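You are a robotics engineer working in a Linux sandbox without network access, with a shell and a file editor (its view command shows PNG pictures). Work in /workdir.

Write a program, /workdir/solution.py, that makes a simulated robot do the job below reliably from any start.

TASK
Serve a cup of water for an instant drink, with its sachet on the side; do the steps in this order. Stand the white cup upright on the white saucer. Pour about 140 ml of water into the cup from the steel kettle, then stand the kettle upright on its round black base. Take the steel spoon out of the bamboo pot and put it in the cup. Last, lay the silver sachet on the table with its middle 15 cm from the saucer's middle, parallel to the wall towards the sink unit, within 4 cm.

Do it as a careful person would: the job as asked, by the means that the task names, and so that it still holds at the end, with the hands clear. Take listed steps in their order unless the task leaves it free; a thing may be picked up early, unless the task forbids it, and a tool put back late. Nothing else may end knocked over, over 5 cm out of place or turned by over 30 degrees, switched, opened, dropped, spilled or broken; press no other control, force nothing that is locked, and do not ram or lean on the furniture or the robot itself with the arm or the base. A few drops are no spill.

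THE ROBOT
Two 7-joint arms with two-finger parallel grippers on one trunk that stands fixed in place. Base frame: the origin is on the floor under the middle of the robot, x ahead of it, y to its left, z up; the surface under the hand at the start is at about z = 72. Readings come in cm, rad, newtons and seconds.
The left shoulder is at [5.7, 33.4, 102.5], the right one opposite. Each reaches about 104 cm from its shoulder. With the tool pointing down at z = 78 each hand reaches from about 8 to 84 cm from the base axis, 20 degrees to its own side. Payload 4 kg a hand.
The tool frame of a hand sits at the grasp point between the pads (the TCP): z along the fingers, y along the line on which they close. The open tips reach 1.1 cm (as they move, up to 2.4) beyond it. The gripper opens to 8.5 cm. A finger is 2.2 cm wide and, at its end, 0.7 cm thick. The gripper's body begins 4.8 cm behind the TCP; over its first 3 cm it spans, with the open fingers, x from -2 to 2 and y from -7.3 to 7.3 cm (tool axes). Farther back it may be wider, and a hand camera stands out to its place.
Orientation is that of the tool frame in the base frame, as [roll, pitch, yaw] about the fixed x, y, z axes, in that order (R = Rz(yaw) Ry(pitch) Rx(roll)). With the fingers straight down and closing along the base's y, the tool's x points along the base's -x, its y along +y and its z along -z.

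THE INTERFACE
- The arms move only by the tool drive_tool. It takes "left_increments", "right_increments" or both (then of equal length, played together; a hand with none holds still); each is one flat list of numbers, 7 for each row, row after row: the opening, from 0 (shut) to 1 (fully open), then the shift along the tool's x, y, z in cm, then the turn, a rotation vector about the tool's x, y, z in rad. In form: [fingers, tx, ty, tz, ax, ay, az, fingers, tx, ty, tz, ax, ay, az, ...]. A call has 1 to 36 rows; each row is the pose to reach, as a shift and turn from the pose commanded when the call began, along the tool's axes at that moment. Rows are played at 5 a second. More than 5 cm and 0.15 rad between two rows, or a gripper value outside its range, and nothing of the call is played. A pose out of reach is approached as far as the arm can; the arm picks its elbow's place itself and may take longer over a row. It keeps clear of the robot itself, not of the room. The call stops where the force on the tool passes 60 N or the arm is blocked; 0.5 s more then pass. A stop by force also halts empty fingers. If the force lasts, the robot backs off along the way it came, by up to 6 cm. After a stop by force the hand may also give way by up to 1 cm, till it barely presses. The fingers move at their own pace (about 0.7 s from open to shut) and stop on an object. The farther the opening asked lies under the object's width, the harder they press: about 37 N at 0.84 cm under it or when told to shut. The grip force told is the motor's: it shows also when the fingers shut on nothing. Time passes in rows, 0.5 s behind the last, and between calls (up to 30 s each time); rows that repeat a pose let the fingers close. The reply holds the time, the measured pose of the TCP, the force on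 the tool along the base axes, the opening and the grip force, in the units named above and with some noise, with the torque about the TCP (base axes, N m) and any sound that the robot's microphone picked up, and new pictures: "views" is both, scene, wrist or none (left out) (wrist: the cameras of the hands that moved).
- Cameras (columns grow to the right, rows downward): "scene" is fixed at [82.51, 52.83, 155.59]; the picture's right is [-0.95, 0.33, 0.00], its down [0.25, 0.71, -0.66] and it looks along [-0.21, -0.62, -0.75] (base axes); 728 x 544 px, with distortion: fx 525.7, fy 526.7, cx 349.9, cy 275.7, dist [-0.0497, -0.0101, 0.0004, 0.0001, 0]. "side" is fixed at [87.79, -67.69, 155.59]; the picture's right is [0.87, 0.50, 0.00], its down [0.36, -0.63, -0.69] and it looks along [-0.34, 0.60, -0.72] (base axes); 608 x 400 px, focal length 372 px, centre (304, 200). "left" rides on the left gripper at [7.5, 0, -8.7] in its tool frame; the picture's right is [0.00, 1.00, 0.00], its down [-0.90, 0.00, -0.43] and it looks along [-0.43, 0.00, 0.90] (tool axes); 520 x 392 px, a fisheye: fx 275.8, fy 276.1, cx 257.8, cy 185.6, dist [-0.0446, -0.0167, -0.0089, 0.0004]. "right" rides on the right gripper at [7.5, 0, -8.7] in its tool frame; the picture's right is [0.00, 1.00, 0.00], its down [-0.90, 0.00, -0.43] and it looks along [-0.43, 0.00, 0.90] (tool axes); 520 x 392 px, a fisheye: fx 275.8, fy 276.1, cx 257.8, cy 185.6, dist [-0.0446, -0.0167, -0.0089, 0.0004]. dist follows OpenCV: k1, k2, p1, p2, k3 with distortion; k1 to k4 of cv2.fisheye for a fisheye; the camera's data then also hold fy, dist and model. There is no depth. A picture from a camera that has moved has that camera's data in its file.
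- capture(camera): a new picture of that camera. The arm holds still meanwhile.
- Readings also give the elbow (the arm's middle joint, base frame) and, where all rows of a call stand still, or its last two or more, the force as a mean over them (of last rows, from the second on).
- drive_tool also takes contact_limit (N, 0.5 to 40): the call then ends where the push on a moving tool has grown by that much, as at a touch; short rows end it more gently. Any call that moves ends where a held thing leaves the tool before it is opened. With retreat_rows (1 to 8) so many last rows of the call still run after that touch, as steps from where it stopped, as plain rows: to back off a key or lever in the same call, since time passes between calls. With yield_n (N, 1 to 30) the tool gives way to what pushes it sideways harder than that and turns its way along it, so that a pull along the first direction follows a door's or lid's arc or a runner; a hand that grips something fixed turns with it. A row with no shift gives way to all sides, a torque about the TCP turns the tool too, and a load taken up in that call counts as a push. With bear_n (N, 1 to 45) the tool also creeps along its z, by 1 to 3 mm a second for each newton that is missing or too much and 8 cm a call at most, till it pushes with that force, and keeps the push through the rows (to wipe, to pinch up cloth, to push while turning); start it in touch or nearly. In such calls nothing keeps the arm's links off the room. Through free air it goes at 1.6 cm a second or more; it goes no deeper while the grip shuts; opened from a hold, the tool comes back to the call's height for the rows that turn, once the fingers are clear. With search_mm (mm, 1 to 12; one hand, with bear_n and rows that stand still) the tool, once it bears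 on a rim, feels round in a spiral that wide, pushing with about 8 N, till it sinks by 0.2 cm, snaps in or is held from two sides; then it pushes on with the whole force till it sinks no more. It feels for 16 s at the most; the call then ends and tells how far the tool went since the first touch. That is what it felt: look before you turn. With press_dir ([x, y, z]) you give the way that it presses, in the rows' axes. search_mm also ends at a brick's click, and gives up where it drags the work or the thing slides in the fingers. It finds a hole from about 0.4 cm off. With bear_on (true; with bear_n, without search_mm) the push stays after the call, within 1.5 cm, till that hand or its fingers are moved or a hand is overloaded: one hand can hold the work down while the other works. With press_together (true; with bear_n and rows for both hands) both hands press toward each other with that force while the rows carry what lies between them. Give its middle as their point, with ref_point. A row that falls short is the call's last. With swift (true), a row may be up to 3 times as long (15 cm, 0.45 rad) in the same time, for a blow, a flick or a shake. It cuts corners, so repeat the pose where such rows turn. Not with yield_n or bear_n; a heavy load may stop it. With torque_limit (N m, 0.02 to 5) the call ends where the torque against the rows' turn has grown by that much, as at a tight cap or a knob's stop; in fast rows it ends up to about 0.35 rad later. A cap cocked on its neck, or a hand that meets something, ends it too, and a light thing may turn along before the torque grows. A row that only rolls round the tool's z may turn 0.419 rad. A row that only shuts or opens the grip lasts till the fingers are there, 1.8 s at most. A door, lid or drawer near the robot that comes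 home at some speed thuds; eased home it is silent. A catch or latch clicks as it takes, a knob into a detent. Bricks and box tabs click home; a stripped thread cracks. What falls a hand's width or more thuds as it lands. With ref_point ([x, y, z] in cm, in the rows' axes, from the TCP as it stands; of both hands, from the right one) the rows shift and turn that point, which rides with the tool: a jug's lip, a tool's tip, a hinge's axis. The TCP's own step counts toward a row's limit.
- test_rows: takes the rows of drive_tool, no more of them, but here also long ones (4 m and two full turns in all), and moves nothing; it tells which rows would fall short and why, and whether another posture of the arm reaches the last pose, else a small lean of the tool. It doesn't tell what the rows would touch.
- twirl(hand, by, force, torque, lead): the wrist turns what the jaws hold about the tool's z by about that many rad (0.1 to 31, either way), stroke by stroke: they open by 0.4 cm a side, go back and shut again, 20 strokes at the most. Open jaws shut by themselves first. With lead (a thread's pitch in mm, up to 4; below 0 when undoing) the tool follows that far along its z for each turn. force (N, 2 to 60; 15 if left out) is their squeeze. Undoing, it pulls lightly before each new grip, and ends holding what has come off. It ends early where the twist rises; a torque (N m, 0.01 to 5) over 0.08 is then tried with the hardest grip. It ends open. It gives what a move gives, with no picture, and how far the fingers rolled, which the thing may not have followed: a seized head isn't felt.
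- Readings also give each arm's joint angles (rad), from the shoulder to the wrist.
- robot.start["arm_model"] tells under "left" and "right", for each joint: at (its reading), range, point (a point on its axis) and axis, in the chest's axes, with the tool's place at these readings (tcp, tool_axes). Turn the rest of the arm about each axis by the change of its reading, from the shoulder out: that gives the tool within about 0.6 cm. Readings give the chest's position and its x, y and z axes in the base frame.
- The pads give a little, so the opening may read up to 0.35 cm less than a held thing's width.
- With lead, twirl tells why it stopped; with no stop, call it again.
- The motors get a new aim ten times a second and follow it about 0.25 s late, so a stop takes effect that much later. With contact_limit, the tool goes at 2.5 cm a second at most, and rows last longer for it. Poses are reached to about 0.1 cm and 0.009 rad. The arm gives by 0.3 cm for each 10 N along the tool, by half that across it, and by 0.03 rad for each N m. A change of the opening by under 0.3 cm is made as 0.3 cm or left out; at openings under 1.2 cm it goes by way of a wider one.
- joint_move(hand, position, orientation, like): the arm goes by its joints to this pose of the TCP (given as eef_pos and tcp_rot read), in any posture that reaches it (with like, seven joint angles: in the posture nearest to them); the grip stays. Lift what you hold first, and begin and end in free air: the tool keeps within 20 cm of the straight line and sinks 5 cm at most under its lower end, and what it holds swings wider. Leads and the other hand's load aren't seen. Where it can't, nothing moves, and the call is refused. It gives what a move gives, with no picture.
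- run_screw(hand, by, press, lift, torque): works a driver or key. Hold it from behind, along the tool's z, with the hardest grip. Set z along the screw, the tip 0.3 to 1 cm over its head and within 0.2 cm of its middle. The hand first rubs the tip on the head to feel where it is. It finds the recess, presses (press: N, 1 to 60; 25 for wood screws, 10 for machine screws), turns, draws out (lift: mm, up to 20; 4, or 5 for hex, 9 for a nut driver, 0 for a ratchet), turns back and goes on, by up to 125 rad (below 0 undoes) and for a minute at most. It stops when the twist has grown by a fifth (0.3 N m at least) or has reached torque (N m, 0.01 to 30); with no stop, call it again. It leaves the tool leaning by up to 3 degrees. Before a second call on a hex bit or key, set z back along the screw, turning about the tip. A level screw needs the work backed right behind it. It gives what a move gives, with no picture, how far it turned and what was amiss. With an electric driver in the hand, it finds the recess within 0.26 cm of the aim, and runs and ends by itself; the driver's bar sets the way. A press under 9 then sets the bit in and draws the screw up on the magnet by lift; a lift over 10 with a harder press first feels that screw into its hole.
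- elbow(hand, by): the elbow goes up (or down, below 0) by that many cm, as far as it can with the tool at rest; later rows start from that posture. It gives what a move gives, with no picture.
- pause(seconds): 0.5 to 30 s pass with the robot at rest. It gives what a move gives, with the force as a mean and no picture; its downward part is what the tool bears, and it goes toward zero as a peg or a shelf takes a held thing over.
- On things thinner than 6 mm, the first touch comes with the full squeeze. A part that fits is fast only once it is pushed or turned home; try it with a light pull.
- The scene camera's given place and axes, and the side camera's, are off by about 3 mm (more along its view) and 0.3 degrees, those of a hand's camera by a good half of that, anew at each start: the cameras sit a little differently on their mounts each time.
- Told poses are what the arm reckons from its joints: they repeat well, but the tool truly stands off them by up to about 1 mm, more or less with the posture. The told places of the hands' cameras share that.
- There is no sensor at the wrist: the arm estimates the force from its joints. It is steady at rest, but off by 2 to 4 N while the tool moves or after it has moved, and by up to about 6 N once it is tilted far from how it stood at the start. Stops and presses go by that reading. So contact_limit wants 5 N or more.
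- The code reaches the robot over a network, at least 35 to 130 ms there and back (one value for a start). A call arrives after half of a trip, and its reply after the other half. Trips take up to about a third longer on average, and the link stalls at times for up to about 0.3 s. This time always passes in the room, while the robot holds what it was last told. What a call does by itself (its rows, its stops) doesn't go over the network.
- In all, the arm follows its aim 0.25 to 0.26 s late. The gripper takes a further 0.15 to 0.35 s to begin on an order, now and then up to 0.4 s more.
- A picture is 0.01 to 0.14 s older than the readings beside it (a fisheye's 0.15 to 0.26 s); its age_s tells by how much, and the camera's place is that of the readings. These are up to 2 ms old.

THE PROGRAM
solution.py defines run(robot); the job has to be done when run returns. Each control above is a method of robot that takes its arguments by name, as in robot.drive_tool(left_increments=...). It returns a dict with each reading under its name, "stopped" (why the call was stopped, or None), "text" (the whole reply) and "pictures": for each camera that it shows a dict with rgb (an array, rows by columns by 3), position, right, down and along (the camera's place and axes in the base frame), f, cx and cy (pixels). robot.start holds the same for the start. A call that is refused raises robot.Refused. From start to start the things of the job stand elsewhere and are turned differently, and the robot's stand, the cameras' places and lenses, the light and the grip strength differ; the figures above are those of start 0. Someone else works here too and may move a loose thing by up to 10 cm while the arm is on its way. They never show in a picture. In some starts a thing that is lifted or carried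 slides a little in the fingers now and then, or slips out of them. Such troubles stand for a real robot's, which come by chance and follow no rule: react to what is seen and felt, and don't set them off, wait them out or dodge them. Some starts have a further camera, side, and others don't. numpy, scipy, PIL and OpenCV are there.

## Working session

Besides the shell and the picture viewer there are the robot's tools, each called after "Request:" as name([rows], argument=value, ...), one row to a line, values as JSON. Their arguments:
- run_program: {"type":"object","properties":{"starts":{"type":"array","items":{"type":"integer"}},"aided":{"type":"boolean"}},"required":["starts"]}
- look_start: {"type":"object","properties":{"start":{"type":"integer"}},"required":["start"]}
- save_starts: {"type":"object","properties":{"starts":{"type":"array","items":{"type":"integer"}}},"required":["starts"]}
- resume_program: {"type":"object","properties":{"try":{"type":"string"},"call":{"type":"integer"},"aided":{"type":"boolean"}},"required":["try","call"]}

Start 0 reads:
clock: 0.0
left_eef_pos: [46.15, 28.58, 110.88]
left_tcp_rot: [-3.141, -0.002, 3.14]
left_force: [0.0, 0.0, 0.0]
left_moment: [0.0, 0.0, 0.0]
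left_opening: 8.51
left_gripper_force: 0.0
left_joint angles: [-0.592, 0.368, -1.033, 1.386, 0.314, 1.562, 2.728]
left_elbow: [17.71, 41.9, 141.9]
right_eef_pos: [44.19, -12.64, 106.11]
right_tcp_rot: [-3.141, 0.0, -3.141]
right_force: [0.0, 0.0, 0.0]
right_moment: [0.0, 0.0, 0.0]
right_opening: 8.51
right_gripper_force: 0.1
right_joint angles: [0.038, 0.368, -0.658, 1.436, 0.225, 1.412, 2.443]
right_elbow: [20.8, -33.1, 141.91]
chest position: [-0.01, -0.02, 102.48]
chest axes: [[1.0, -0.0002, 0.0], [0.0002, 1.0, 0.0], [0.0, 0.0, 1.0]]
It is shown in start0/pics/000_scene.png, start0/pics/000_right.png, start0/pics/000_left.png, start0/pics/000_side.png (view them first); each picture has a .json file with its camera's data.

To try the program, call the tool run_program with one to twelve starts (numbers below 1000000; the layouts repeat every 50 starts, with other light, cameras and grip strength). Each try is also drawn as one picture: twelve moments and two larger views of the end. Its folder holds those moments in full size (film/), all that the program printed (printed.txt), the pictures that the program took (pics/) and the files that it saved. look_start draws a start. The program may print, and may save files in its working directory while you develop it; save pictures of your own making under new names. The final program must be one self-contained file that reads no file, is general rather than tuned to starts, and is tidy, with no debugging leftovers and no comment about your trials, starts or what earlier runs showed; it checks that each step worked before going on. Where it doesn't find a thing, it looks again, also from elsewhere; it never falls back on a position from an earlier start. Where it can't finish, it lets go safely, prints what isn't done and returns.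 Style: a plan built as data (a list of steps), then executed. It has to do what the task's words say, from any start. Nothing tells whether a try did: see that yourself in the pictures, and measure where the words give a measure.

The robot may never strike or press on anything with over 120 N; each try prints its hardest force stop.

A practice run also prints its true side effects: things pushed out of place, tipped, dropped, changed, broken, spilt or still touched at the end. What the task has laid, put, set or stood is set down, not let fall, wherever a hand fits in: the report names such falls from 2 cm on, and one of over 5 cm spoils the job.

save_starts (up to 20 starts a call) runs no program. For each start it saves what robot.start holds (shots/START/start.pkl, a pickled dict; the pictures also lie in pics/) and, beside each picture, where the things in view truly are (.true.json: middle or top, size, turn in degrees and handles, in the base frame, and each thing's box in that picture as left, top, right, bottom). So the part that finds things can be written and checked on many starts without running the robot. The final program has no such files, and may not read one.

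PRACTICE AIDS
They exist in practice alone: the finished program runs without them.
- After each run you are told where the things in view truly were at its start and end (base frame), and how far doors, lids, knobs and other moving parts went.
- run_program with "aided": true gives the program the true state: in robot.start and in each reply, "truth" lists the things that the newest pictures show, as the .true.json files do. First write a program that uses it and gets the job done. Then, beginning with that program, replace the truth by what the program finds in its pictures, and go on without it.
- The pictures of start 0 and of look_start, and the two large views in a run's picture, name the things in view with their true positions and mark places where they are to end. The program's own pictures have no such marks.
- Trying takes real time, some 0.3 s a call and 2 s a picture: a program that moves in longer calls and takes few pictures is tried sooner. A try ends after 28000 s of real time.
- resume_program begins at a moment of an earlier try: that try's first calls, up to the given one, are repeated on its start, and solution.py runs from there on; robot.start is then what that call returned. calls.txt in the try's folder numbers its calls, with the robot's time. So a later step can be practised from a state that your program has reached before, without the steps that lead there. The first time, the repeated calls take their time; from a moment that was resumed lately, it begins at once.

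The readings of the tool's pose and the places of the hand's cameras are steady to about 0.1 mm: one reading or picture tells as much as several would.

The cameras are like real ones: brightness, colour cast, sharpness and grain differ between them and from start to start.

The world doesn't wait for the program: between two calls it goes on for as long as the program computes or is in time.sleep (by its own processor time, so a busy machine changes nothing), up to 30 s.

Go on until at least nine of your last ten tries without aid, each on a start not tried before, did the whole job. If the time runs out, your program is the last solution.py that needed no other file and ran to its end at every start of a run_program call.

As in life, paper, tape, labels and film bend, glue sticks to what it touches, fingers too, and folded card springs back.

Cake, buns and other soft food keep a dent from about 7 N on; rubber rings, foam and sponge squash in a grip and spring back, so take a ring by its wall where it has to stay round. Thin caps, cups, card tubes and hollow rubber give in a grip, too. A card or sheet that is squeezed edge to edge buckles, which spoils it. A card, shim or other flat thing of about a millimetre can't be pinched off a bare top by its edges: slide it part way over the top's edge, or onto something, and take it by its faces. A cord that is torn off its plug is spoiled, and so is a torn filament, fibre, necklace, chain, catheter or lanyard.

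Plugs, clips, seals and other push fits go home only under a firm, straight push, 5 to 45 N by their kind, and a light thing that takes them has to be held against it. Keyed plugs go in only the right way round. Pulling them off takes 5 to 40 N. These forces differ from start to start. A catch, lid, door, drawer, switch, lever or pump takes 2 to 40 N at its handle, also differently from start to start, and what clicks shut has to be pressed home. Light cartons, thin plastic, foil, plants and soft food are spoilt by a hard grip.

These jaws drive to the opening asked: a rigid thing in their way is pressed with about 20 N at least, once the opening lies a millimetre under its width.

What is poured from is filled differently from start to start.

```bash
cd /workdir; ls -laR . | head -50; cat start0/pics/*.json; nproc; free -g; python3 -c "import cv2, scipy, numpy; print(cv2.__version__, scipy.__version__, numpy.__version__)"; pip list 2>/dev/null
```

```text
.:
total 16
drwxr-xr-x  4 agent agent 4096 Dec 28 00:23 .
drwxr-xr-x 22 root  root  4096 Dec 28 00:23 ..
drwxr-xr-x  2 agent agent 4096 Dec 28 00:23 pics
drwxr-xr-x  3 agent agent 4096 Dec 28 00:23 start0

./pics:
total 8
drwxr-xr-x 2 agent agent 4096 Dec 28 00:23 .
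drwxr-xr-x 4 agent agent 4096 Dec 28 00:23 ..

./start0:
total 12
drwxr-xr-x 3 agent agent 4096 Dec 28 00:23 .
drwxr-xr-x 4 agent agent 4096 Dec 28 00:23 ..
drwxr-xr-x 2 agent agent 4096 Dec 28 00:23 pics

./start0/pics:
total 1336
drwxr-xr-x 2 agent agent   4096 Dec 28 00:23 .
drwxr-xr-x 3 agent agent   4096 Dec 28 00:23 ..
-rw-r--r-- 1 agent agent    270 Jan  1  1970 000_left.json
-rw-r--r-- 1 agent agent 268295 Jan  1  1970 000_left.png
-rw-r--r-- 1 agent agent    274 Jan  1  1970 000_right.json
-rw-r--r-- 1 agent agent 252763 Jan  1  1970 000_right.png
-rw-r--r-- 1 agent agent    275 Jan  1  1970 000_scene.json
-rw-r--r-- 1 agent agent 478112 Jan  1  1970 000_scene.png
-rw-r--r-- 1 agent agent    193 Jan  1  1970 000_side.json
-rw-r--r-- 1 agent agent 337216 Jan  1  1970 000_side.png
{"position": [38.65, 28.62, 119.61], "right": [0.0005, 1.0, -0.002], "down": [0.9032, 0.0005, 0.4292], "along": [0.4292, -0.002, -0.9032], "f": 275.8, "cx": 257.8, "cy": 185.6, "fy": 276.1, "dist": [-0.0446, -0.0167, -0.0089, 0.0004], "model": "fisheye", "age_s": 0.189}{"position": [36.62, -12.62, 114.86], "right": [-0.0012, 1.0, -0.0011], "down": [0.9026, 0.0016, 0.4303], "along": [0.4304, -0.0004, -0.9026], "f": 275.8, "cx": 257.8, "cy": 185.6, "fy": 276.1, "dist": [-0.0446, -0.0167, -0.0089, 0.0004], "model": "fisheye", "age_s": 0.229}{"position": [82.51, 52.83, 155.59], "right": [-0.9452, 0.3265, 0.0], "down": [0.2464, 0.7133, -0.6561], "along": [-0.2142, -0.6201, -0.7547], "f": 525.7, "cx": 349.9, "cy": 275.7, "fy": 526.7, "dist": [-0.0497, -0.0101, 0.0004, 0.0001, 0], "model": "radial", "age_s": 0.066}{"position": [87.79, -67.69, 155.59], "right": [0.8677, 0.4971, 0.0], "down": [0.3591, -0.6268, -0.6915], "along": [-0.3437, 0.6, -0.7224], "f": 372.0, "cx": 304.0, "cy": 200.0, "age_s":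 0.085}2
               total        used        free      shared  buff/cache   available
Mem:               3           0           3           0           0           3
Swap:              0           0           0
4.12.0 1.16.1 2.3.5
```

View /workdir/start0/pics/000_scene.png

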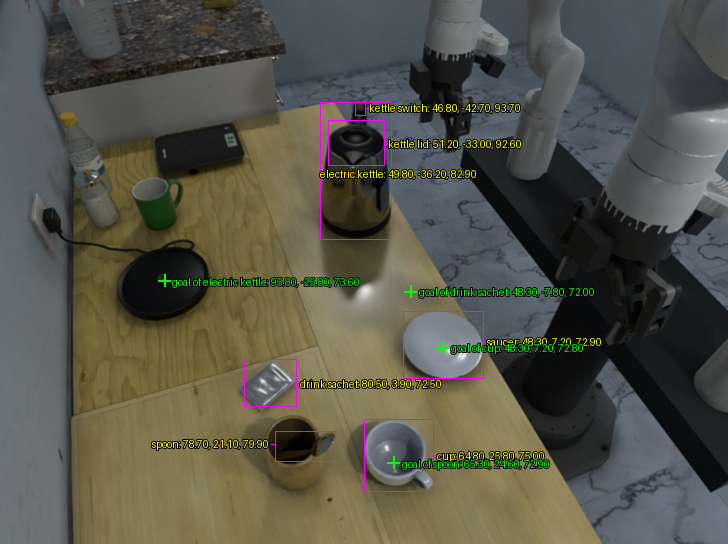

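View /workdir/start0/pics/000_right.png

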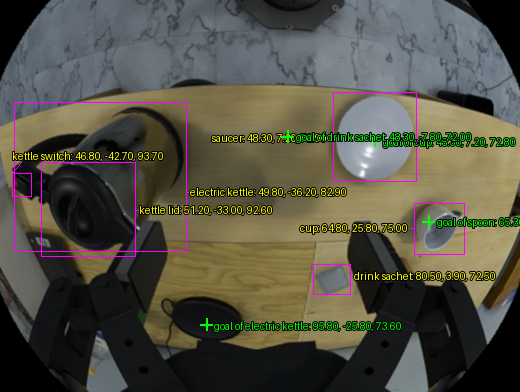

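View /workdir/start0/pics/000_left.png

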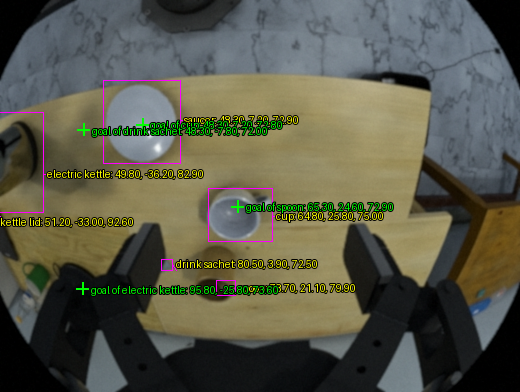

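View /workdir/start0/pics/000_side.png

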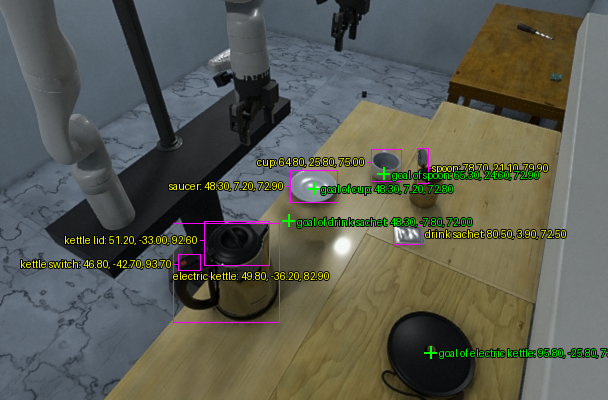

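Request:
save_starts(starts=[0,1,2,3,4,5,6,7,8,9,10,11,12,13,14,15,16,17,18,19])

```text
shots/0: start.pkl, pics/000_scene.true.json, pics/000_right.true.json, pics/000_left.true.json, pics/000_side.true.json
shots/1: start.pkl, pics/000_scene.true.json, pics/000_right.true.json, pics/000_left.true.json, pics/000_side.true.json
shots/2: start.pkl, pics/000_scene.true.json, pics/000_right.true.json, pics/000_left.true.json, pics/000_side.true.json
shots/3: start.pkl, pics/000_scene.true.json, pics/000_right.true.json, pics/000_left.true.json, pics/000_side.true.json
shots/4: start.pkl, pics/000_scene.true.json, pics/000_right.true.json, pics/000_left.true.json, pics/000_side.true.json
shots/5: start.pkl, pics/000_scene.true.json, pics/000_right.true.json, pics/000_left.true.json, pics/000_side.true.json
shots/6: start.pkl, pics/000_scene.true.json, pics/000_right.true.json, pics/000_left.true.json, pics/000_side.true.json
shots/7: start.pkl, pics/000_scene.true.json, pics/000_right.true.json, pics/000_left.true.json, pics/000_side.true.json
shots/8: start.pkl, pics/000_scene.true.json, pics/000_right.true.json, pics/000_left.true.json, pics/000_side.true.json
shots/9: start.pkl, pics/000_scene.true.json, pics/000_right.true.json, pics/000_left.true.json, pics/000_side.true.json
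shots/10: start.pkl, pics/000_scene.true.json, pics/000_right.true.json, pics/000_left.true.json, pics/000_side.true.json
shots/11: start.pkl, pics/000_scene.true.json, pics/000_right.true.json, pics/000_left.true.json, pics/000_side.true.json
shots/12: start.pkl, pics/000_scene.true.json, pics/000_right.true.json, pics/000_left.true.json, pics/000_side.true.json
shots/13: start.pkl, pics/000_scene.true.json, pics/000_right.true.json, pics/000_left.true.json, pics/000_side.true.json
shots/14: start.pkl, pics/000_scene.true.json, pics/000_right.true.json, pics/000_left.true.json, pics/000_side.true.json
shots/15: start.pkl, pics/000_scene.true.json, pics/000_right.true.json, pics/000_left.true.json, pics/000_side.true.json
shots/16: start.pkl, pics/000_scene.true.json, pics/000_right.true.json, pics/000_left.true.json, pics/000_side.true.json
shots/17: start.pkl, pics/000_scene.true.json, pics/000_right.true.json, pics/000_left.true.json, pics/000_side.true.json
shots/18: start.pkl, pics/000_scene.true.json, pics/000_right.true.json, pics/000_left.true.json, pics/000_side.true.json
shots/19: start.pkl, pics/000_scene.true.json, pics/000_right.true.json, pics/000_left.true.json, pics/000_side.true.json
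```

```bash
cd /workdir; ls shots/0 shots/0/pics; cat shots/0/pics/000_scene.true.json; echo; python3 -c "
import pickle
s=pickle.load(open('shots/0/start.pkl','rb'))
for k,v in s.items():
    if k=='pictures':
        for c,p in v.items(): print(c,{a:(b if a!='rgb' else b.shape) for a,b in p.items()})
    else: print(k,v)
"
```

```text
shots/0:
pics
start.pkl

shots/0/pics:
000_left.json
000_left.png
000_left.true.json
000_right.json
000_right.png
000_right.true.json
000_scene.json
000_scene.png
000_scene.true.json
000_side.json
000_side.png
000_side.true.json
{"time_s": 0.0, "things": [{"name": "cup", "centre": [64.8, 25.8, 75.0], "size": [12.1, 9.4, 6.0], "yaw": 114.0, "tilt": 0, "foot_top_z": [72.0, 78.0], "handles": [[62.4, 31.0, 76.2]], "box": [364, 419, 433, 491]}, {"name": "saucer", "centre": [48.3, 7.2, 72.9], "size": [14.7, 14.3, 1.8], "yaw": -90.0, "tilt": 0, "foot_top_z": [72.0, 73.8], "box": [403, 311, 483, 378]}, {"name": "electric kettle", "centre": [49.8, -36.2, 82.9], "size": [23.5, 16.6, 21.7], "yaw": -114.0, "tilt": 0, "foot_top_z": [72.0, 93.7], "handles": [[45.5, -45.7, 84.5]], "box": [320, 102, 391, 239]}, {"name": "kettle base", "top": [95.8, -25.8, 73.6], "size": [2.0, 2.0], "yaw": 162.0}, {"name": "spoon", "centre": [78.7, 21.1, 79.9], "size": [17.6, 3.8, 1.4], "yaw": 142.0, "tilt": 122, "foot_top_z": [72.1, 87.8], "box": [275, 431, 335, 461]}, {"name": "drink sachet", "centre": [80.5, 3.9, 72.5], "size": [6.5, 1.0, 7.0], "yaw": -63.0, "tilt": 90, "foot_top_z": [72.0, 73.0], "box": [244, 359, 296, 406]}, {"name": "pale worktable top", "top": [77.7, -9.0, 72.0], "size": [145.0, 73.5], "yaw": -90.0}, {"name": "kettle lid", "centre": [51.2, -33.0, 92.6], "handles": [[51.1, -33.2, 94.3]], "moves": "turns", "axis": [0.91, -0.41, 0.0], "pivot": [48.6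, -38.8, 92.6], "now": -0.0, "shut_open": [0.0, 78.0], "box": [328, 120, 384, 165]}, {"name": "kettle switch", "centre": [46.8, -42.7, 93.7], "handles": [[46.4, -43.6, 94.0]], "moves": "turns", "axis": [0.91, -0.41, 0.0], "pivot": [47.5, -41.2, 93.3], "now": 0.0, "shut_open": [0.0, 14.0], "box": [355, 102, 365, 115]}]}
stopped None
text clock: 0.0
left_eef_pos: [46.15, 28.58, 110.88]
left_tcp_rot: [-3.141, -0.002, 3.14]
left_force: [0.0, 0.0, 0.0]
left_moment: [0.0, 0.0, 0.0]
left_opening: 8.51
left_gripper_force: 0.0
left_joint angles: [-0.592, 0.368, -1.033, 1.386, 0.314, 1.562, 2.728]
left_elbow: [17.71, 41.9, 141.9]
right_eef_pos: [44.19, -12.64, 106.11]
right_tcp_rot: [-3.141, 0.0, -3.141]
right_force: [0.0, 0.0, 0.0]
right_moment: [0.0, 0.0, 0.0]
right_opening: 8.51
right_gripper_force: 0.1
right_joint angles: [0.038, 0.368, -0.658, 1.436, 0.225, 1.412, 2.443]
right_elbow: [20.8, -33.1, 141.91]
chest position: [-0.01, -0.02, 102.48]
chest axes: [[1.0, -0.0002, 0.0], [0.0002, 1.0, 0.0], [0.0, 0.0, 1.0]]
clock 0.0
left_eef_pos [46.15, 28.58, 110.88]
left_tcp_rot [-3.141, -0.002, 3.14]
left_force [0.0, 0.0, 0.0]
left_moment [0.0, 0.0, 0.0]
left_opening 8.51
left_gripper_force 0.0
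left_joint angles [-0.592, 0.368, -1.033, 1.386, 0.314, 1.562, 2.728]
left_elbow [17.71, 41.9, 141.9]
right_eef_pos [44.19, -12.64, 106.11]
right_tcp_rot [-3.141, 0.0, -3.141]
right_force [0.0, 0.0, 0.0]
right_moment [0.0, 0.0, 0.0]
right_opening 8.51
right_gripper_force 0.1
right_joint angles [0.038, 0.368, -0.658, 1.436, 0.225, 1.412, 2.443]
right_elbow [20.8, -33.1, 141.91]
chest position [-0.01, -0.02, 102.48]
chest axes [[1.0, -0.0002, 0.0], [0.0002, 1.0, 0.0], [0.0, 0.0, 1.0]]
scene {'position': array([ 82.51,  52.83, 155.59]), 'right': array([-0.9452,  0.3265,  0.    ]), 'down': array([ 0.2464,  0.7133, -0.6561]), 'along': array([-0.2142, -0.6201, -0.7547]), 'f': 525.7, 'cx': 349.9, 'cy': 275.7, 'fy': 526.7, 'dist': array([-0.0497, -0.0101,  0.0004,  0.0001,  0.    ]), 'model': 'radial', 'age_s': 0.066, 'rgb': (544, 728, 3)}
right {'position': array([ 36.62, -12.62, 114.86]), 'right': array([-0.0012,  1.    , -0.0011]), 'down': array([0.9026, 0.0016, 0.4303]), 'along': array([ 4.304e-01, -4.000e-04, -9.026e-01]), 'f': 275.8, 'cx': 257.8, 'cy': 185.6, 'fy': 276.1, 'dist': array([-0.0446, -0.0167, -0.0089,  0.0004]), 'model': 'fisheye', 'age_s': 0.229, 'rgb': (392, 520, 3)}
left {'position': array([ 38.65,  28.62, 119.61]), 'right': array([ 5.e-04,  1.e+00, -2.e-03]), 'down': array([9.032e-01, 5.000e-04, 4.292e-01]), 'along': array([ 0.4292, -0.002 , -0.9032]), 'f': 275.8, 'cx': 257.8, 'cy': 185.6, 'fy': 276.1, 'dist': array([-0.0446, -0.0167, -0.0089,  0.0004]), 'model': 'fisheye', 'age_s': 0.189, 'rgb': (392, 520, 3)}
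side {'position': array([ 87.79, -67.69, 155.59]), 'right': array([0.8677, 0.4971, 0.    ]), 'down': array([ 0.3591, -0.6268, -0.6915]), 'along': array([-0.3437,  0.6   , -0.7224]), 'f': 372.0, 'cx': 304.0, 'cy': 200.0, 'age_s': 0.085, 'rgb': (400, 608, 3)}
arm_model {'left': {'at': [-0.59167, 0.36826, -1.03411, 1.38632, 0.31364, 1.56207, 2.72812], 'range': [[-3.05433, 3.05433], [-2.19911, 2.19911], [-3.05433, 3.05433], [0.03491, 2.53073], [-3.05433, 3.05433], [-2.04204, 2.04204], [-3.05433, 3.05433]], 'point': [[6.0, 33.0, -12.84], [5.7, 33.45, 0.0], [11.63, 38.2, 19.63], [17.68, 41.87, 39.45], [36.51, 32.92, 39.45], [46.2, 28.63, 39.34], [46.17, 28.61, 22.6]], 'axis': [[0.0, 0.0, -1.0], [-0.5577, 0.83, 0.0], [0.2988, 0.2008, 0.9329], [0.3803, 0.8716, -0.3094], [0.9152, -0.4028, -0.0098], [0.4028, 0.9153, -0.001], [-0.0014, -0.0005, -1.0]], 'slides': [False, False, False, False, False, False, False], 'tcp': [46.15, 28.6, 8.39], 'tool_axes': [[-1.0, 0.0012, 0.0014], [0.0012, 1.0, -0.0005], [-0.0014, -0.0005, -1.0]]}, 'right': {'at': [0.0377, 0.36896, -0.65799, 1.43606, 0.22497, 1.41249, 2.44346], 'range': [[-3.05433, 3.05433], [-2.19911, 2.19911], [-3.05433, 3.05433], [0.03491, 2.53073], [-3.05433, 3.05433], [-2.04204, 2.04204], [-3.05433, 3.05433]], 'point': [[6.0, -33.0, -12.84], [6.02, -33.54, 0.0], [13.63, -33.89, 19.62], [20.82, -33.11, 39.39], [36.2, -19.39, 36.24], [44.2, -12.65, 34.57], [44.19, -12.63, 17.83]], 'axis': [[0.0, 0.0, 1.0], [-0.0377, 0.9993, 0.0], [-0.3604, -0.0136, -0.9327], [-0.5999, 0.7691, 0.2205], [-0.7563, -0.635, 0.1575], [-0.643, 0.7659, 0.0002], [0.0001, -0.0002, 1.0]], 'slides': [False, False, False, False, False, False, False], 'tcp': [44.19, -12.63, 3.62], 'tool_axes': [[-1.0, -0.0003, 0.0001], [-0.0003, 1.0, 0.0002], [-0.0001, 0.0002, -1.0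]]}}
```

Request:
save_starts(starts=[20,21,22,23,24,25,26,27,28,29,30,31,32,33,34,35,36,37,38,39])

```text
shots/20: start.pkl, pics/000_scene.true.json, pics/000_right.true.json, pics/000_left.true.json, pics/000_side.true.json
shots/21: start.pkl, pics/000_scene.true.json, pics/000_right.true.json, pics/000_left.true.json, pics/000_side.true.json
shots/22: start.pkl, pics/000_scene.true.json, pics/000_right.true.json, pics/000_left.true.json, pics/000_side.true.json
shots/23: start.pkl, pics/000_scene.true.json, pics/000_right.true.json, pics/000_left.true.json, pics/000_side.true.json
shots/24: start.pkl, pics/000_scene.true.json, pics/000_right.true.json, pics/000_left.true.json, pics/000_side.true.json
shots/25: start.pkl, pics/000_scene.true.json, pics/000_right.true.json, pics/000_left.true.json, pics/000_side.true.json
shots/26: start.pkl, pics/000_scene.true.json, pics/000_right.true.json, pics/000_left.true.json, pics/000_side.true.json
shots/27: start.pkl, pics/000_scene.true.json, pics/000_right.true.json, pics/000_left.true.json, pics/000_side.true.json
shots/28: start.pkl, pics/000_scene.true.json, pics/000_right.true.json, pics/000_left.true.json, pics/000_side.true.json
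shots/29: start.pkl, pics/000_scene.true.json, pics/000_right.true.json, pics/000_left.true.json, pics/000_side.true.json
shots/30: start.pkl, pics/000_scene.true.json, pics/000_right.true.json, pics/000_left.true.json, pics/000_side.true.json
shots/31: start.pkl, pics/000_scene.true.json, pics/000_right.true.json, pics/000_left.true.json, pics/000_side.true.json
shots/32: start.pkl, pics/000_scene.true.json, pics/000_right.true.json, pics/000_left.true.json, pics/000_side.true.json
shots/33: start.pkl, pics/000_scene.true.json, pics/000_right.true.json, pics/000_left.true.json, pics/000_side.true.json
shots/34: start.pkl, pics/000_scene.true.json, pics/000_right.true.json, pics/000_left.true.json, pics/000_side.true.json
shots/35: start.pkl, pics/000_scene.true.json, pics/000_right.true.json, pics/000_left.true.json, pics/000_side.true.json
shots/36: start.pkl, pics/000_scene.true.json, pics/000_right.true.json, pics/000_left.true.json, pics/000_side.true.json
shots/37: start.pkl, pics/000_scene.true.json, pics/000_right.true.json, pics/000_left.true.json, pics/000_side.true.json
shots/38: start.pkl, pics/000_scene.true.json, pics/000_right.true.json, pics/000_left.true.json, pics/000_side.true.json
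shots/39: start.pkl, pics/000_scene.true.json, pics/000_right.true.json, pics/000_left.true.json, pics/000_side.true.json
```

Request:
save_starts(starts=[40,41,42,43,44,45,46,47,48,49,50,51,52,53,54,55,56,57,58,59])

```text
shots/40: start.pkl, pics/000_scene.true.json, pics/000_right.true.json, pics/000_left.true.json, pics/000_side.true.json
shots/41: start.pkl, pics/000_scene.true.json, pics/000_right.true.json, pics/000_left.true.json, pics/000_side.true.json
shots/42: start.pkl, pics/000_scene.true.json, pics/000_right.true.json, pics/000_left.true.json, pics/000_side.true.json
shots/43: start.pkl, pics/000_scene.true.json, pics/000_right.true.json, pics/000_left.true.json, pics/000_side.true.json
shots/44: start.pkl, pics/000_scene.true.json, pics/000_right.true.json, pics/000_left.true.json, pics/000_side.true.json
shots/45: start.pkl, pics/000_scene.true.json, pics/000_right.true.json, pics/000_left.true.json, pics/000_side.true.json
shots/46: start.pkl, pics/000_scene.true.json, pics/000_right.true.json, pics/000_left.true.json, pics/000_side.true.json
shots/47: start.pkl, pics/000_scene.true.json, pics/000_right.true.json, pics/000_left.true.json, pics/000_side.true.json
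shots/48: start.pkl, pics/000_scene.true.json, pics/000_right.true.json, pics/000_left.true.json, pics/000_side.true.json
shots/49: start.pkl, pics/000_scene.true.json, pics/000_right.true.json, pics/000_left.true.json, pics/000_side.true.json
shots/50: start.pkl, pics/000_scene.true.json, pics/000_right.true.json, pics/000_left.true.json, pics/000_side.true.json
shots/51: start.pkl, pics/000_scene.true.json, pics/000_right.true.json, pics/000_left.true.json, pics/000_side.true.json
shots/52: start.pkl, pics/000_scene.true.json, pics/000_right.true.json, pics/000_left.true.json, pics/000_side.true.json
shots/53: start.pkl, pics/000_scene.true.json, pics/000_right.true.json, pics/000_left.true.json, pics/000_side.true.json
shots/54: start.pkl, pics/000_scene.true.json, pics/000_right.true.json, pics/000_left.true.json, pics/000_side.true.json
shots/55: start.pkl, pics/000_scene.true.json, pics/000_right.true.json, pics/000_left.true.json, pics/000_side.true.json
shots/56: start.pkl, pics/000_scene.true.json, pics/000_right.true.json, pics/000_left.true.json, pics/000_side.true.json
shots/57: start.pkl, pics/000_scene.true.json, pics/000_right.true.json, pics/000_left.true.json, pics/000_side.true.json
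shots/58: start.pkl, pics/000_scene.true.json, pics/000_right.true.json, pics/000_left.true.json, pics/000_side.true.json
shots/59: start.pkl, pics/000_scene.true.json, pics/000_right.true.json, pics/000_left.true.json, pics/000_side.true.json
```

```bash
cd /workdir; ls shots | wc -l; mkdir -p dev; cat > dev/summ.py <<'E'
import pickle, json, glob, numpy as np
for i in range(60):
    try: s=pickle.load(open(f'shots/{i}/start.pkl','rb'))
    except Exception as e: continue
    T={}
    for f in glob.glob(f'shots/{i}/pics/*.true.json'):
        for t in json.load(open(f))['things']: T[t['name']]=t
    def c(n):
        if n not in T: return 'NONE'
        t=T[n]; return str(t.get('centre',t.get('top')))+' y%d'%t.get('yaw',0)
    print(i,list(s['pictures'].keys())[3:], 'cup',c('cup'),'sau',c('saucer'),'ket',c('electric kettle'),'base',c('kettle base'),'spoon',c('spoon'),'sach',c('drink sachet'),'tab',c('pale worktable top'), set(T)-{'cup','saucer','electric kettle','kettle base','spoon','drink sachet','pale worktable top','kettle lid','kettle switch'})
E
python3 dev/summ.py
```

```text
60
0 ['side'] cup [64.8, 25.8, 75.0] y114 sau [48.3, 7.2, 72.9] y-90 ket [49.8, -36.2, 82.9] y-114 base [95.8, -25.8, 73.6] y162 spoon [78.7, 21.1, 79.9] y142 sach [80.5, 3.9, 72.5] y-63 tab [77.7, -9.0, 72.0] y-90 set()
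1 ['side'] cup [54.5, 38.1, 75.0] y6 sau [42.6, -7.7, 72.9] y-90 ket [47.4, -40.3, 82.9] y-30 base [90.6, -21.6, 73.6] y-114 spoon [73.7, 16.1, 79.9] y142 sach [63.4, 0.7, 72.5] y-41 tab [72.7, -14.0, 72.0] y-90 set()
2 ['side'] cup [44.7, 48.5, 75.0] y159 sau [35.7, -3.2, 72.9] y-90 ket [43.2, -27.5, 82.9] y54 base [88.8, -31.9, 73.6] y-1 spoon [68.7, 21.1, 79.9] y142 sach [69.4, -16.7, 72.5] y-82 tab [67.7, -9.0, 72.0] y-90 {'bamboo pot'}
3 ['side'] cup [41.3, 23.9, 75.0] y-113 sau [64.1, 1.2, 72.9] y-90 ket [53.2, -31.2, 82.9] y-133 base [93.4, -20.4, 73.6] y103 spoon [73.7, 21.1, 79.9] y142 sach [70.8, -22.2, 72.5] y100 tab [72.7, -9.0, 72.0] y-90 {'tear strip', 'bamboo pot'}
4 ['side'] cup [46.8, 34.2, 75.0] y92 sau [52.5, 3.0, 72.9] y-90 ket [55.2, -33.5, 82.9] y53 base [93.8, -36.9, 73.6] y-9 spoon [73.7, 16.1, 79.9] y142 sach [94.5, 0.2, 72.5] y166 tab [72.7, -14.0, 72.0] y-90 {'bamboo pot'}
5 ['side'] cup [55.2, 45.0, 75.0] y52 sau [56.5, 5.5, 72.9] y-90 ket [45.5, -27.0, 82.9] y64 base [82.4, -27.0, 73.6] y168 spoon [73.7, 21.1, 79.9] y142 sach [91.6, 8.0, 72.5] y-140 tab [72.7, -9.0, 72.0] y-90 {'bamboo pot'}
6 ['side'] cup [47.5, 42.9, 75.0] y-135 sau [40.8, 9.9, 72.9] y-90 ket [43.1, -29.5, 82.9] y-43 base [92.1, -18.5, 73.6] y87 spoon [68.7, 26.1, 79.9] y142 sach [70.8, -8.3, 72.5] y85 tab [67.7, -4.0, 72.0] y-90 {'bamboo pot'}
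7 ['side'] cup [34.4, 21.7, 75.0] y70 sau [31.3, 0.6, 72.9] y-90 ket [40.5, -26.8, 82.9] y44 base [77.0, -28.7, 73.6] y-156 spoon [58.7, 16.1, 79.9] y142 sach [89.0, -9.5, 72.5] y-140 tab [57.7, -14.0, 72.0] y-90 {'bamboo pot'}
8 ['side'] cup [42.6, 13.9, 75.0] y36 sau [59.1, 3.8, 72.9] y-90 ket [60.4, -39.6, 82.9] y10 base [93.3, -29.8, 74.1] y62 spoon [73.7, 21.1, 79.9] y141 sach [66.2, 15.5, 72.5] y-99 tab [72.7, -9.0, 72.0] y-90 set()
9 ['side'] cup [50.8, 33.8, 75.0] y-67 sau [48.0, -11.4, 72.9] y-90 ket [56.9, -35.3, 82.9] y-34 base [98.1, -28.8, 73.6] y50 spoon [78.7, 16.1, 79.9] y141 sach [65.6, 17.2, 72.5] y65 tab [77.7, -14.0, 72.0] y-90 {'tear strip'}
10 ['side'] cup [72.4, 37.2, 75.0] y161 sau [56.5, -6.0, 72.9] y-90 ket [61.7, -37.7, 82.9] y59 base [98.8, -36.9, 73.6] y47 spoon [78.7, 16.1, 79.9] y142 sach [92.1, -8.7, 72.5] y135 tab [77.7, -14.0, 72.0] y-90 set()
11 ['side'] cup [38.9, 2.4, 75.0] y112 sau [55.9, -1.8, 72.9] y-90 ket [51.0, -25.9, 82.9] y159 base [87.7, -37.9, 74.1] y56 spoon [68.7, 16.1, 79.9] y142 sach [68.1, -4.7, 72.5] y149 tab [67.8, -14.0, 72.0] y-90 {'tear strip', 'bamboo pot'}
12 ['side'] cup [46.6, 18.1, 75.0] y-75 sau [51.7, -1.5, 72.9] y-90 ket [44.8, -24.2, 82.9] y173 base [98.1, -20.2, 73.6] y-119 spoon [73.7, 16.1, 79.9] y142 sach [80.3, -13.8, 72.5] y-149 tab [72.7, -14.0, 72.0] y-90 set()
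13 ['side'] cup [37.7, 28.5, 75.0] y95 sau [58.9, -3.8, 72.9] y-90 ket [48.3, -27.4, 82.9] y-170 base [79.6, -36.3, 73.6] y-61 spoon [63.7, 11.1, 79.9] y142 sach [82.0, -8.3, 72.5] y160 tab [62.7, -19.0, 72.0] y-90 {'bamboo pot'}
14 ['side'] cup [41.8, 24.2, 75.0] y30 sau [47.9, 3.4, 72.9] y-90 ket [45.2, -24.0, 82.9] y101 base [93.8, -31.9, 73.6] y36 spoon [73.7, 21.1, 79.9] y142 sach [97.7, 9.3, 72.5] y-97 tab [72.7, -9.0, 72.0] y-90 set()
15 ['side'] cup [38.1, 29.0, 75.0] y-128 sau [51.3, 11.0, 72.9] y-90 ket [45.1, -16.3, 82.9] y9 base [88.8, -31.9, 73.6] y47 spoon [68.7, 21.1, 79.9] y142 sach [84.9, 12.9, 72.5] y16 tab [67.7, -9.0, 72.0] y-90 set()
16 ['side'] cup [44.3, 14.6, 75.0] y82 sau [65.3, -3.0, 72.9] y-90 ket [46.6, -33.9, 82.9] y-15 base [100.1, -12.7, 73.6] y-18 spoon [73.7, 21.1, 79.9] y142 sach [81.9, -3.3, 72.5] y-108 tab [72.7, -9.0, 72.0] y-90 {'bamboo pot'}
17 ['side'] cup [42.5, 12.6, 75.0] y39 sau [64.3, 3.2, 72.9] y-90 ket [60.7, -40.2, 82.9] y-100 base [89.3, -18.4, 73.6] y-74 spoon [73.7, 21.1, 79.9] y142 sach [85.8, 4.0, 72.5] y122 tab [72.7, -9.0, 72.0] y-90 set()
18 ['side'] cup [64.4, 42.6, 75.0] y178 sau [54.9, 2.5, 72.9] y-90 ket [53.2, -35.5, 82.9] y-158 base [95.3, -18.3, 73.6] y65 spoon [68.7, 21.1, 79.9] y142 sach [68.7, -10.3, 72.5] y15 tab [67.7, -9.0, 72.0] y-90 set()
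19 ['side'] cup [63.2, 36.0, 75.0] y-9 sau [57.6, 16.9, 72.9] y-90 ket [57.7, -35.1, 82.9] y-169 base [91.1, -29.9, 73.6] y-138 spoon [73.7, 16.1, 79.9] y142 sach [96.4, -10.6, 72.5] y-142 tab [72.7, -14.0, 72.0] y-90 set()
20 ['side'] cup [50.7, 42.4, 75.0] y-83 sau [47.0, 13.8, 72.9] y-90 ket [68.5, -16.6, 82.9] y-93 base [98.8, -31.9, 73.6] y28 spoon [78.7, 21.1, 79.9] y142 sach [98.5, -1.1, 72.5] y-130 tab [77.7, -9.0, 72.0] y-90 {'bamboo pot'}
21 ['side'] cup [65.2, 43.7, 75.0] y134 sau [54.2, 18.4, 72.9] y-90 ket [49.9, -32.2, 82.9] y132 base [97.4, -15.7, 73.6] y52 spoon [73.7, 26.1, 79.9] y142 sach [92.6, 6.6, 72.5] y176 tab [72.7, -4.0, 72.0] y-90 {'bamboo pot'}
22 ['side'] cup [33.7, 26.4, 75.0] y149 sau [35.9, -0.5, 72.9] y-90 ket [37.3, -32.5, 82.9] y-149 base [85.4, -21.1, 73.2] y-172 spoon [58.7, 16.1, 79.9] y142 sach [84.3, -4.2, 72.5] y-162 tab [57.7, -14.0, 72.0] y-90 {'bamboo pot'}
23 ['side'] cup [59.1, 31.7, 75.0] y128 sau [69.1, 4.6, 72.9] y-90 ket [46.8, 1.3, 82.9] y53 base [93.2, -29.9, 74.2] y77 spoon [73.7, 21.1, 79.9] y142 sach [93.8, 11.7, 72.5] y99 tab [72.8, -9.0, 72.0] y-90 {'bamboo pot'}
24 ['side'] cup [59.5, 39.8, 75.0] y128 sau [47.6, -2.8, 72.9] y-90 ket [52.3, -30.9, 82.9] y47 base [80.7, -26.1, 73.6] y-145 spoon [73.7, 21.1, 79.9] y142 sach [88.6, -0.7, 72.5] y36 tab [72.7, -9.0, 72.0] y-90 {'bamboo pot'}
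25 ['side'] cup [42.5, 37.9, 75.0] y-165 sau [44.9, 9.5, 72.9] y-90 ket [56.9, -24.5, 82.9] y-14 base [91.5, -12.2, 73.6] y121 spoon [73.7, 26.1, 79.9] y142 sach [84.5, 27.1, 72.5] y18 tab [72.7, -4.0, 72.0] y-90 {'bamboo pot'}
26 ['side'] cup [44.2, 36.3, 75.0] y19 sau [54.2, -4.3, 72.9] y-90 ket [52.0, -42.2, 82.9] y-106 base [96.0, -23.7, 73.6] y-132 spoon [73.7, 16.1, 79.9] y142 sach [93.5, -8.9, 72.5] y155 tab [72.8, -14.0, 72.0] y-90 {'bamboo pot'}
27 ['side'] cup [69.7, 33.0, 75.0] y-12 sau [52.5, 6.9, 72.9] y-90 ket [47.4, -17.7, 82.9] y-164 base [89.5, -22.0, 73.6] y168 spoon [73.7, 21.1, 79.9] y142 sach [82.0, 7.7, 72.5] y4 tab [72.7, -9.0, 72.0] y-90 {'bamboo pot'}
28 ['side'] cup [52.1, 49.4, 75.0] y137 sau [65.5, 4.8, 72.9] y-90 ket [50.5, -36.9, 82.9] y59 base [89.8, -24.4, 73.6] y21 spoon [73.7, 21.1, 79.9] y141 sach [83.6, 6.6, 72.5] y-146 tab [72.7, -9.0, 72.0] y-90 {'bamboo pot'}
29 ['side'] cup [47.9, 41.2, 75.0] y77 sau [50.8, 5.8, 72.9] y-90 ket [51.1, -16.7, 82.9] y166 base [84.0, -13.8, 73.6] y140 spoon [68.7, 26.1, 79.9] y142 sach [81.9, 18.0, 72.5] y-98 tab [67.7, -4.0, 72.0] y-90 {'bamboo pot'}
30 ['side'] cup [43.4, 11.9, 75.0] y30 sau [59.4, 12.6, 72.9] y-90 ket [51.7, -19.0, 82.9] y-8 base [81.5, -31.5, 73.6] y-67 spoon [73.7, 16.1, 79.9] y142 sach [87.3, -12.0, 72.5] y29 tab [72.7, -14.0, 72.0] y-90 {'bamboo pot'}
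31 ['side'] cup [46.7, 16.2, 75.0] y168 sau [62.9, 4.1, 72.9] y-90 ket [53.0, -25.3, 82.9] y121 base [88.8, -31.9, 73.6] y-2 spoon [68.7, 21.1, 79.9] y142 sach [89.2, 6.2, 72.5] y113 tab [67.7, -9.0, 72.0] y-90 {'bamboo pot'}
32 ['side'] cup [56.1, 30.0, 75.0] y49 sau [62.4, 5.4, 72.9] y-90 ket [45.3, -20.3, 82.9] y131 base [93.6, -30.0, 74.3] y110 spoon [73.7, 21.1, 79.9] y141 sach [88.8, 23.4, 72.5] y-98 tab [72.7, -9.0, 72.0] y-90 {'bamboo pot'}
33 ['side'] cup [66.2, 37.3, 75.0] y27 sau [52.4, 8.3, 72.9] y-90 ket [50.4, -33.7, 82.9] y-150 base [98.9, -16.6, 73.6] y179 spoon [73.7, 21.1, 79.9] y141 sach [71.4, 3.1, 72.5] y-167 tab [72.7, -9.0, 72.0] y-90 {'tear strip'}
34 ['side'] cup [48.0, 20.0, 75.0] y-85 sau [52.9, 4.3, 72.9] y-90 ket [49.4, -30.4, 82.9] y57 base [98.5, -21.7, 73.6] y179 spoon [73.7, 16.1, 79.9] y142 sach [81.7, -16.6, 72.5] y138 tab [72.7, -14.0, 72.0] y-90 {'tear strip', 'bamboo pot'}
35 ['side'] cup [57.4, 43.3, 75.0] y87 sau [55.1, 19.1, 72.9] y-90 ket [49.8, -31.4, 82.9] y50 base [95.9, -17.1, 73.6] y-118 spoon [73.7, 21.1, 79.9] y142 sach [74.1, -3.8, 72.5] y-12 tab [72.7, -9.0, 72.0] y-90 {'tear strip', 'bamboo pot'}
36 ['side'] cup [60.9, 40.5, 75.0] y113 sau [63.5, 6.1, 72.9] y-90 ket [50.3, -31.7, 82.9] y173 base [87.3, -22.9, 73.6] y-166 spoon [73.7, 21.1, 79.9] y142 sach [87.4, 11.1, 72.5] y81 tab [72.7, -9.0, 72.0] y-90 set()
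37 ['side'] cup [43.8, 30.7, 75.0] y-83 sau [53.3, 7.9, 72.9] y-90 ket [45.9, -21.9, 82.9] y9 base [93.8, -31.9, 73.6] y-51 spoon [73.7, 21.1, 79.9] y142 sach [68.3, -17.3, 72.5] y-73 tab [72.7, -9.0, 72.0] y-90 {'tear strip', 'bamboo pot'}
38 ['side'] cup [63.8, 35.2, 75.0] y23 sau [52.5, 5.5, 72.9] y-90 ket [48.2, -28.2, 82.9] y128 base [100.9, -22.7, 73.6] y-6 spoon [73.7, 21.1, 79.9] y142 sach [86.1, 0.4, 72.5] y-60 tab [72.7, -9.0, 72.0] y-90 {'bamboo pot'}
39 ['side'] cup [39.2, 22.5, 75.0] y-148 sau [43.8, -3.5, 72.9] y-90 ket [43.2, -30.3, 82.9] y92 base [78.8, -36.9, 73.2] y8 spoon [58.7, 16.1, 79.9] y142 sach [58.6, -17.8, 72.5] y-33 tab [57.7, -14.0, 72.0] y-90 {'tear strip', 'bamboo pot'}
40 ['side'] cup [60.2, 39.4, 75.0] y166 sau [51.2, 6.5, 72.9] y-90 ket [52.9, -19.1, 82.9] y-59 base [87.7, -25.2, 73.6] y-17 spoon [73.7, 21.1, 79.9] y142 sach [92.0, -14.2, 73.4] y173 tab [72.7, -9.0, 72.0] y-90 {'bamboo pot'}
41 ['side'] cup [51.7, 24.3, 75.0] y109 sau [58.3, -4.4, 72.9] y-90 ket [47.5, -29.6, 82.9] y-40 base [93.8, -36.9, 73.6] y-18 spoon [73.7, 16.1, 79.9] y142 sach [86.7, -20.5, 72.5] y32 tab [72.7, -14.0, 72.0] y-90 set()
42 ['side'] cup [42.6, 10.0, 75.0] y142 sau [58.6, 8.5, 72.9] y-90 ket [56.9, -36.1, 82.9] y-117 base [87.0, -13.6, 73.6] y-67 spoon [73.7, 26.1, 79.9] y142 sach [84.6, 8.4, 72.5] y-95 tab [72.7, -4.0, 72.0] y-90 {'bamboo pot'}
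43 ['side'] cup [38.4, 44.3, 75.0] y27 sau [37.8, 21.2, 72.9] y-90 ket [40.1, -31.9, 82.9] y122 base [87.1, -12.5, 73.6] y-92 spoon [68.7, 21.1, 79.9] y142 sach [68.4, -15.3, 72.5] y-124 tab [67.7, -9.0, 72.0] y-90 {'bamboo pot'}
44 ['side'] cup [58.7, 40.4, 75.0] y35 sau [46.5, 6.2, 72.9] y-90 ket [58.2, -38.5, 82.9] y-139 base [97.6, -12.9, 73.6] y119 spoon [73.7, 21.1, 79.9] y141 sach [85.4, 12.8, 72.5] y-47 tab [72.7, -9.0, 72.0] y-90 {'bamboo pot'}
45 ['side'] cup [47.0, 22.1, 75.0] y-62 sau [42.4, 4.0, 72.9] y-90 ket [57.1, -24.2, 82.9] y-46 base [94.4, -15.8, 73.6] y113 spoon [73.7, 21.1, 79.9] y142 sach [75.7, 2.4, 72.5] y-37 tab [72.7, -9.0, 72.0] y-90 set()
46 ['side'] cup [67.5, 37.0, 75.0] y-62 sau [43.3, 3.4, 72.9] y-90 ket [45.8, -19.9, 82.9] y-3 base [92.9, -35.2, 74.2] y82 spoon [73.7, 16.1, 79.9] y142 sach [64.3, -12.6, 72.5] y76 tab [72.7, -14.0, 72.0] y-90 {'tear strip', 'bamboo pot'}
47 ['side'] cup [37.2, 29.6, 75.0] y-12 sau [44.5, 2.7, 72.9] y-90 ket [55.5, -36.4, 82.9] y-42 base [88.8, -36.9, 73.6] y32 spoon [68.7, 16.1, 79.9] y142 sach [95.8, 4.3, 72.5] y-139 tab [67.7, -14.0, 72.0] y-90 {'bamboo pot'}
48 ['side'] cup [47.7, 27.0, 75.0] y13 sau [51.3, 8.9, 72.9] y-90 ket [50.7, -39.9, 82.9] y-127 base [80.2, -23.9, 73.2] y-154 spoon [73.7, 21.1, 79.9] y142 sach [88.7, -6.8, 72.5] y151 tab [72.7, -9.0, 72.0] y-90 {'bamboo pot'}
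49 ['side'] cup [39.9, 17.9, 75.0] y38 sau [59.4, -2.7, 72.9] y-90 ket [51.8, -45.1, 82.9] y-61 base [91.1, -23.4, 73.6] y179 spoon [68.7, 16.1, 79.9] y142 sach [91.6, 12.9, 72.5] y-86 tab [67.7, -14.0, 72.0] y-90 {'bamboo pot'}
50 ['side'] cup [64.8, 25.8, 75.0] y114 sau [48.3, 7.2, 72.9] y-90 ket [49.8, -36.2, 82.9] y-114 base [95.8, -25.8, 73.6] y162 spoon [78.7, 21.1, 79.9] y142 sach [80.5, 3.9, 72.5] y-63 tab [77.7, -9.0, 72.0] y-90 set()
51 ['side'] cup [54.5, 38.1, 75.0] y6 sau [42.6, -7.7, 72.9] y-90 ket [47.4, -40.3, 82.9] y-30 base [90.6, -21.6, 73.6] y-114 spoon [73.7, 16.1, 79.9] y142 sach [63.4, 0.7, 72.5] y-41 tab [72.7, -14.0, 72.0] y-90 {'tear strip', 'bamboo pot'}
52 ['side'] cup [44.7, 48.5, 75.0] y159 sau [35.7, -3.2, 72.9] y-90 ket [43.2, -27.5, 82.9] y54 base [88.8, -31.9, 73.6] y-1 spoon [68.7, 21.1, 79.9] y142 sach [69.4, -16.7, 72.5] y-82 tab [67.7, -9.0, 72.0] y-90 {'bamboo pot'}
53 ['side'] cup [41.3, 23.9, 75.0] y-113 sau [64.1, 1.2, 72.9] y-90 ket [53.2, -31.2, 82.9] y-133 base [93.4, -20.4, 73.6] y103 spoon [73.7, 21.1, 79.9] y142 sach [70.8, -22.2, 72.5] y100 tab [72.7, -9.0, 72.0] y-90 {'tear strip'}
54 ['side'] cup [46.7, 34.2, 75.0] y92 sau [52.5, 3.0, 72.9] y-90 ket [55.2, -33.5, 82.9] y53 base [93.8, -36.9, 73.6] y-9 spoon [73.7, 16.1, 79.9] y142 sach [94.5, 0.2, 72.5] y166 tab [72.7, -14.0, 72.0] y-90 {'bamboo pot'}
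55 ['side'] cup [55.2, 45.0, 75.0] y52 sau [56.5, 5.5, 72.9] y-90 ket [45.5, -27.0, 82.9] y64 base [82.4, -27.0, 73.6] y168 spoon [73.7, 21.1, 79.9] y142 sach [91.6, 8.0, 72.5] y-140 tab [72.7, -9.0, 72.0] y-90 {'bamboo pot'}
56 ['side'] cup [47.4, 43.0, 75.0] y-135 sau [40.8, 9.9, 72.9] y-90 ket [43.1, -29.5, 82.9] y-43 base [92.1, -18.4, 73.6] y87 spoon [68.7, 26.1, 79.9] y142 sach [70.8, -8.2, 72.5] y85 tab [67.7, -4.0, 72.0] y-90 {'tear strip', 'bamboo pot'}
57 ['side'] cup [34.4, 21.7, 75.0] y70 sau [31.3, 0.6, 72.9] y-90 ket [40.5, -26.8, 82.9] y44 base [77.0, -28.7, 73.6] y-156 spoon [58.7, 16.1, 79.9] y142 sach [89.0, -9.5, 72.5] y-140 tab [57.7, -14.0, 72.0] y-90 {'bamboo pot'}
58 ['side'] cup [42.6, 13.9, 75.0] y36 sau [59.1, 3.8, 72.9] y-90 ket [60.4, -39.6, 82.9] y10 base [93.3, -29.8, 74.1] y63 spoon [73.7, 21.1, 79.9] y141 sach [66.2, 15.5, 72.5] y-99 tab [72.7, -9.0, 72.0] y-90 set()
59 ['side'] cup [50.8, 33.8, 75.0] y-67 sau [48.0, -11.4, 72.9] y-90 ket [56.9, -35.3, 82.9] y-34 base [96.6, -26.9, 73.6] y58 spoon [78.7, 16.1, 79.9] y141 sach [65.6, 17.2, 72.5] y65 tab [77.7, -14.0, 72.0] y-90 set()
```

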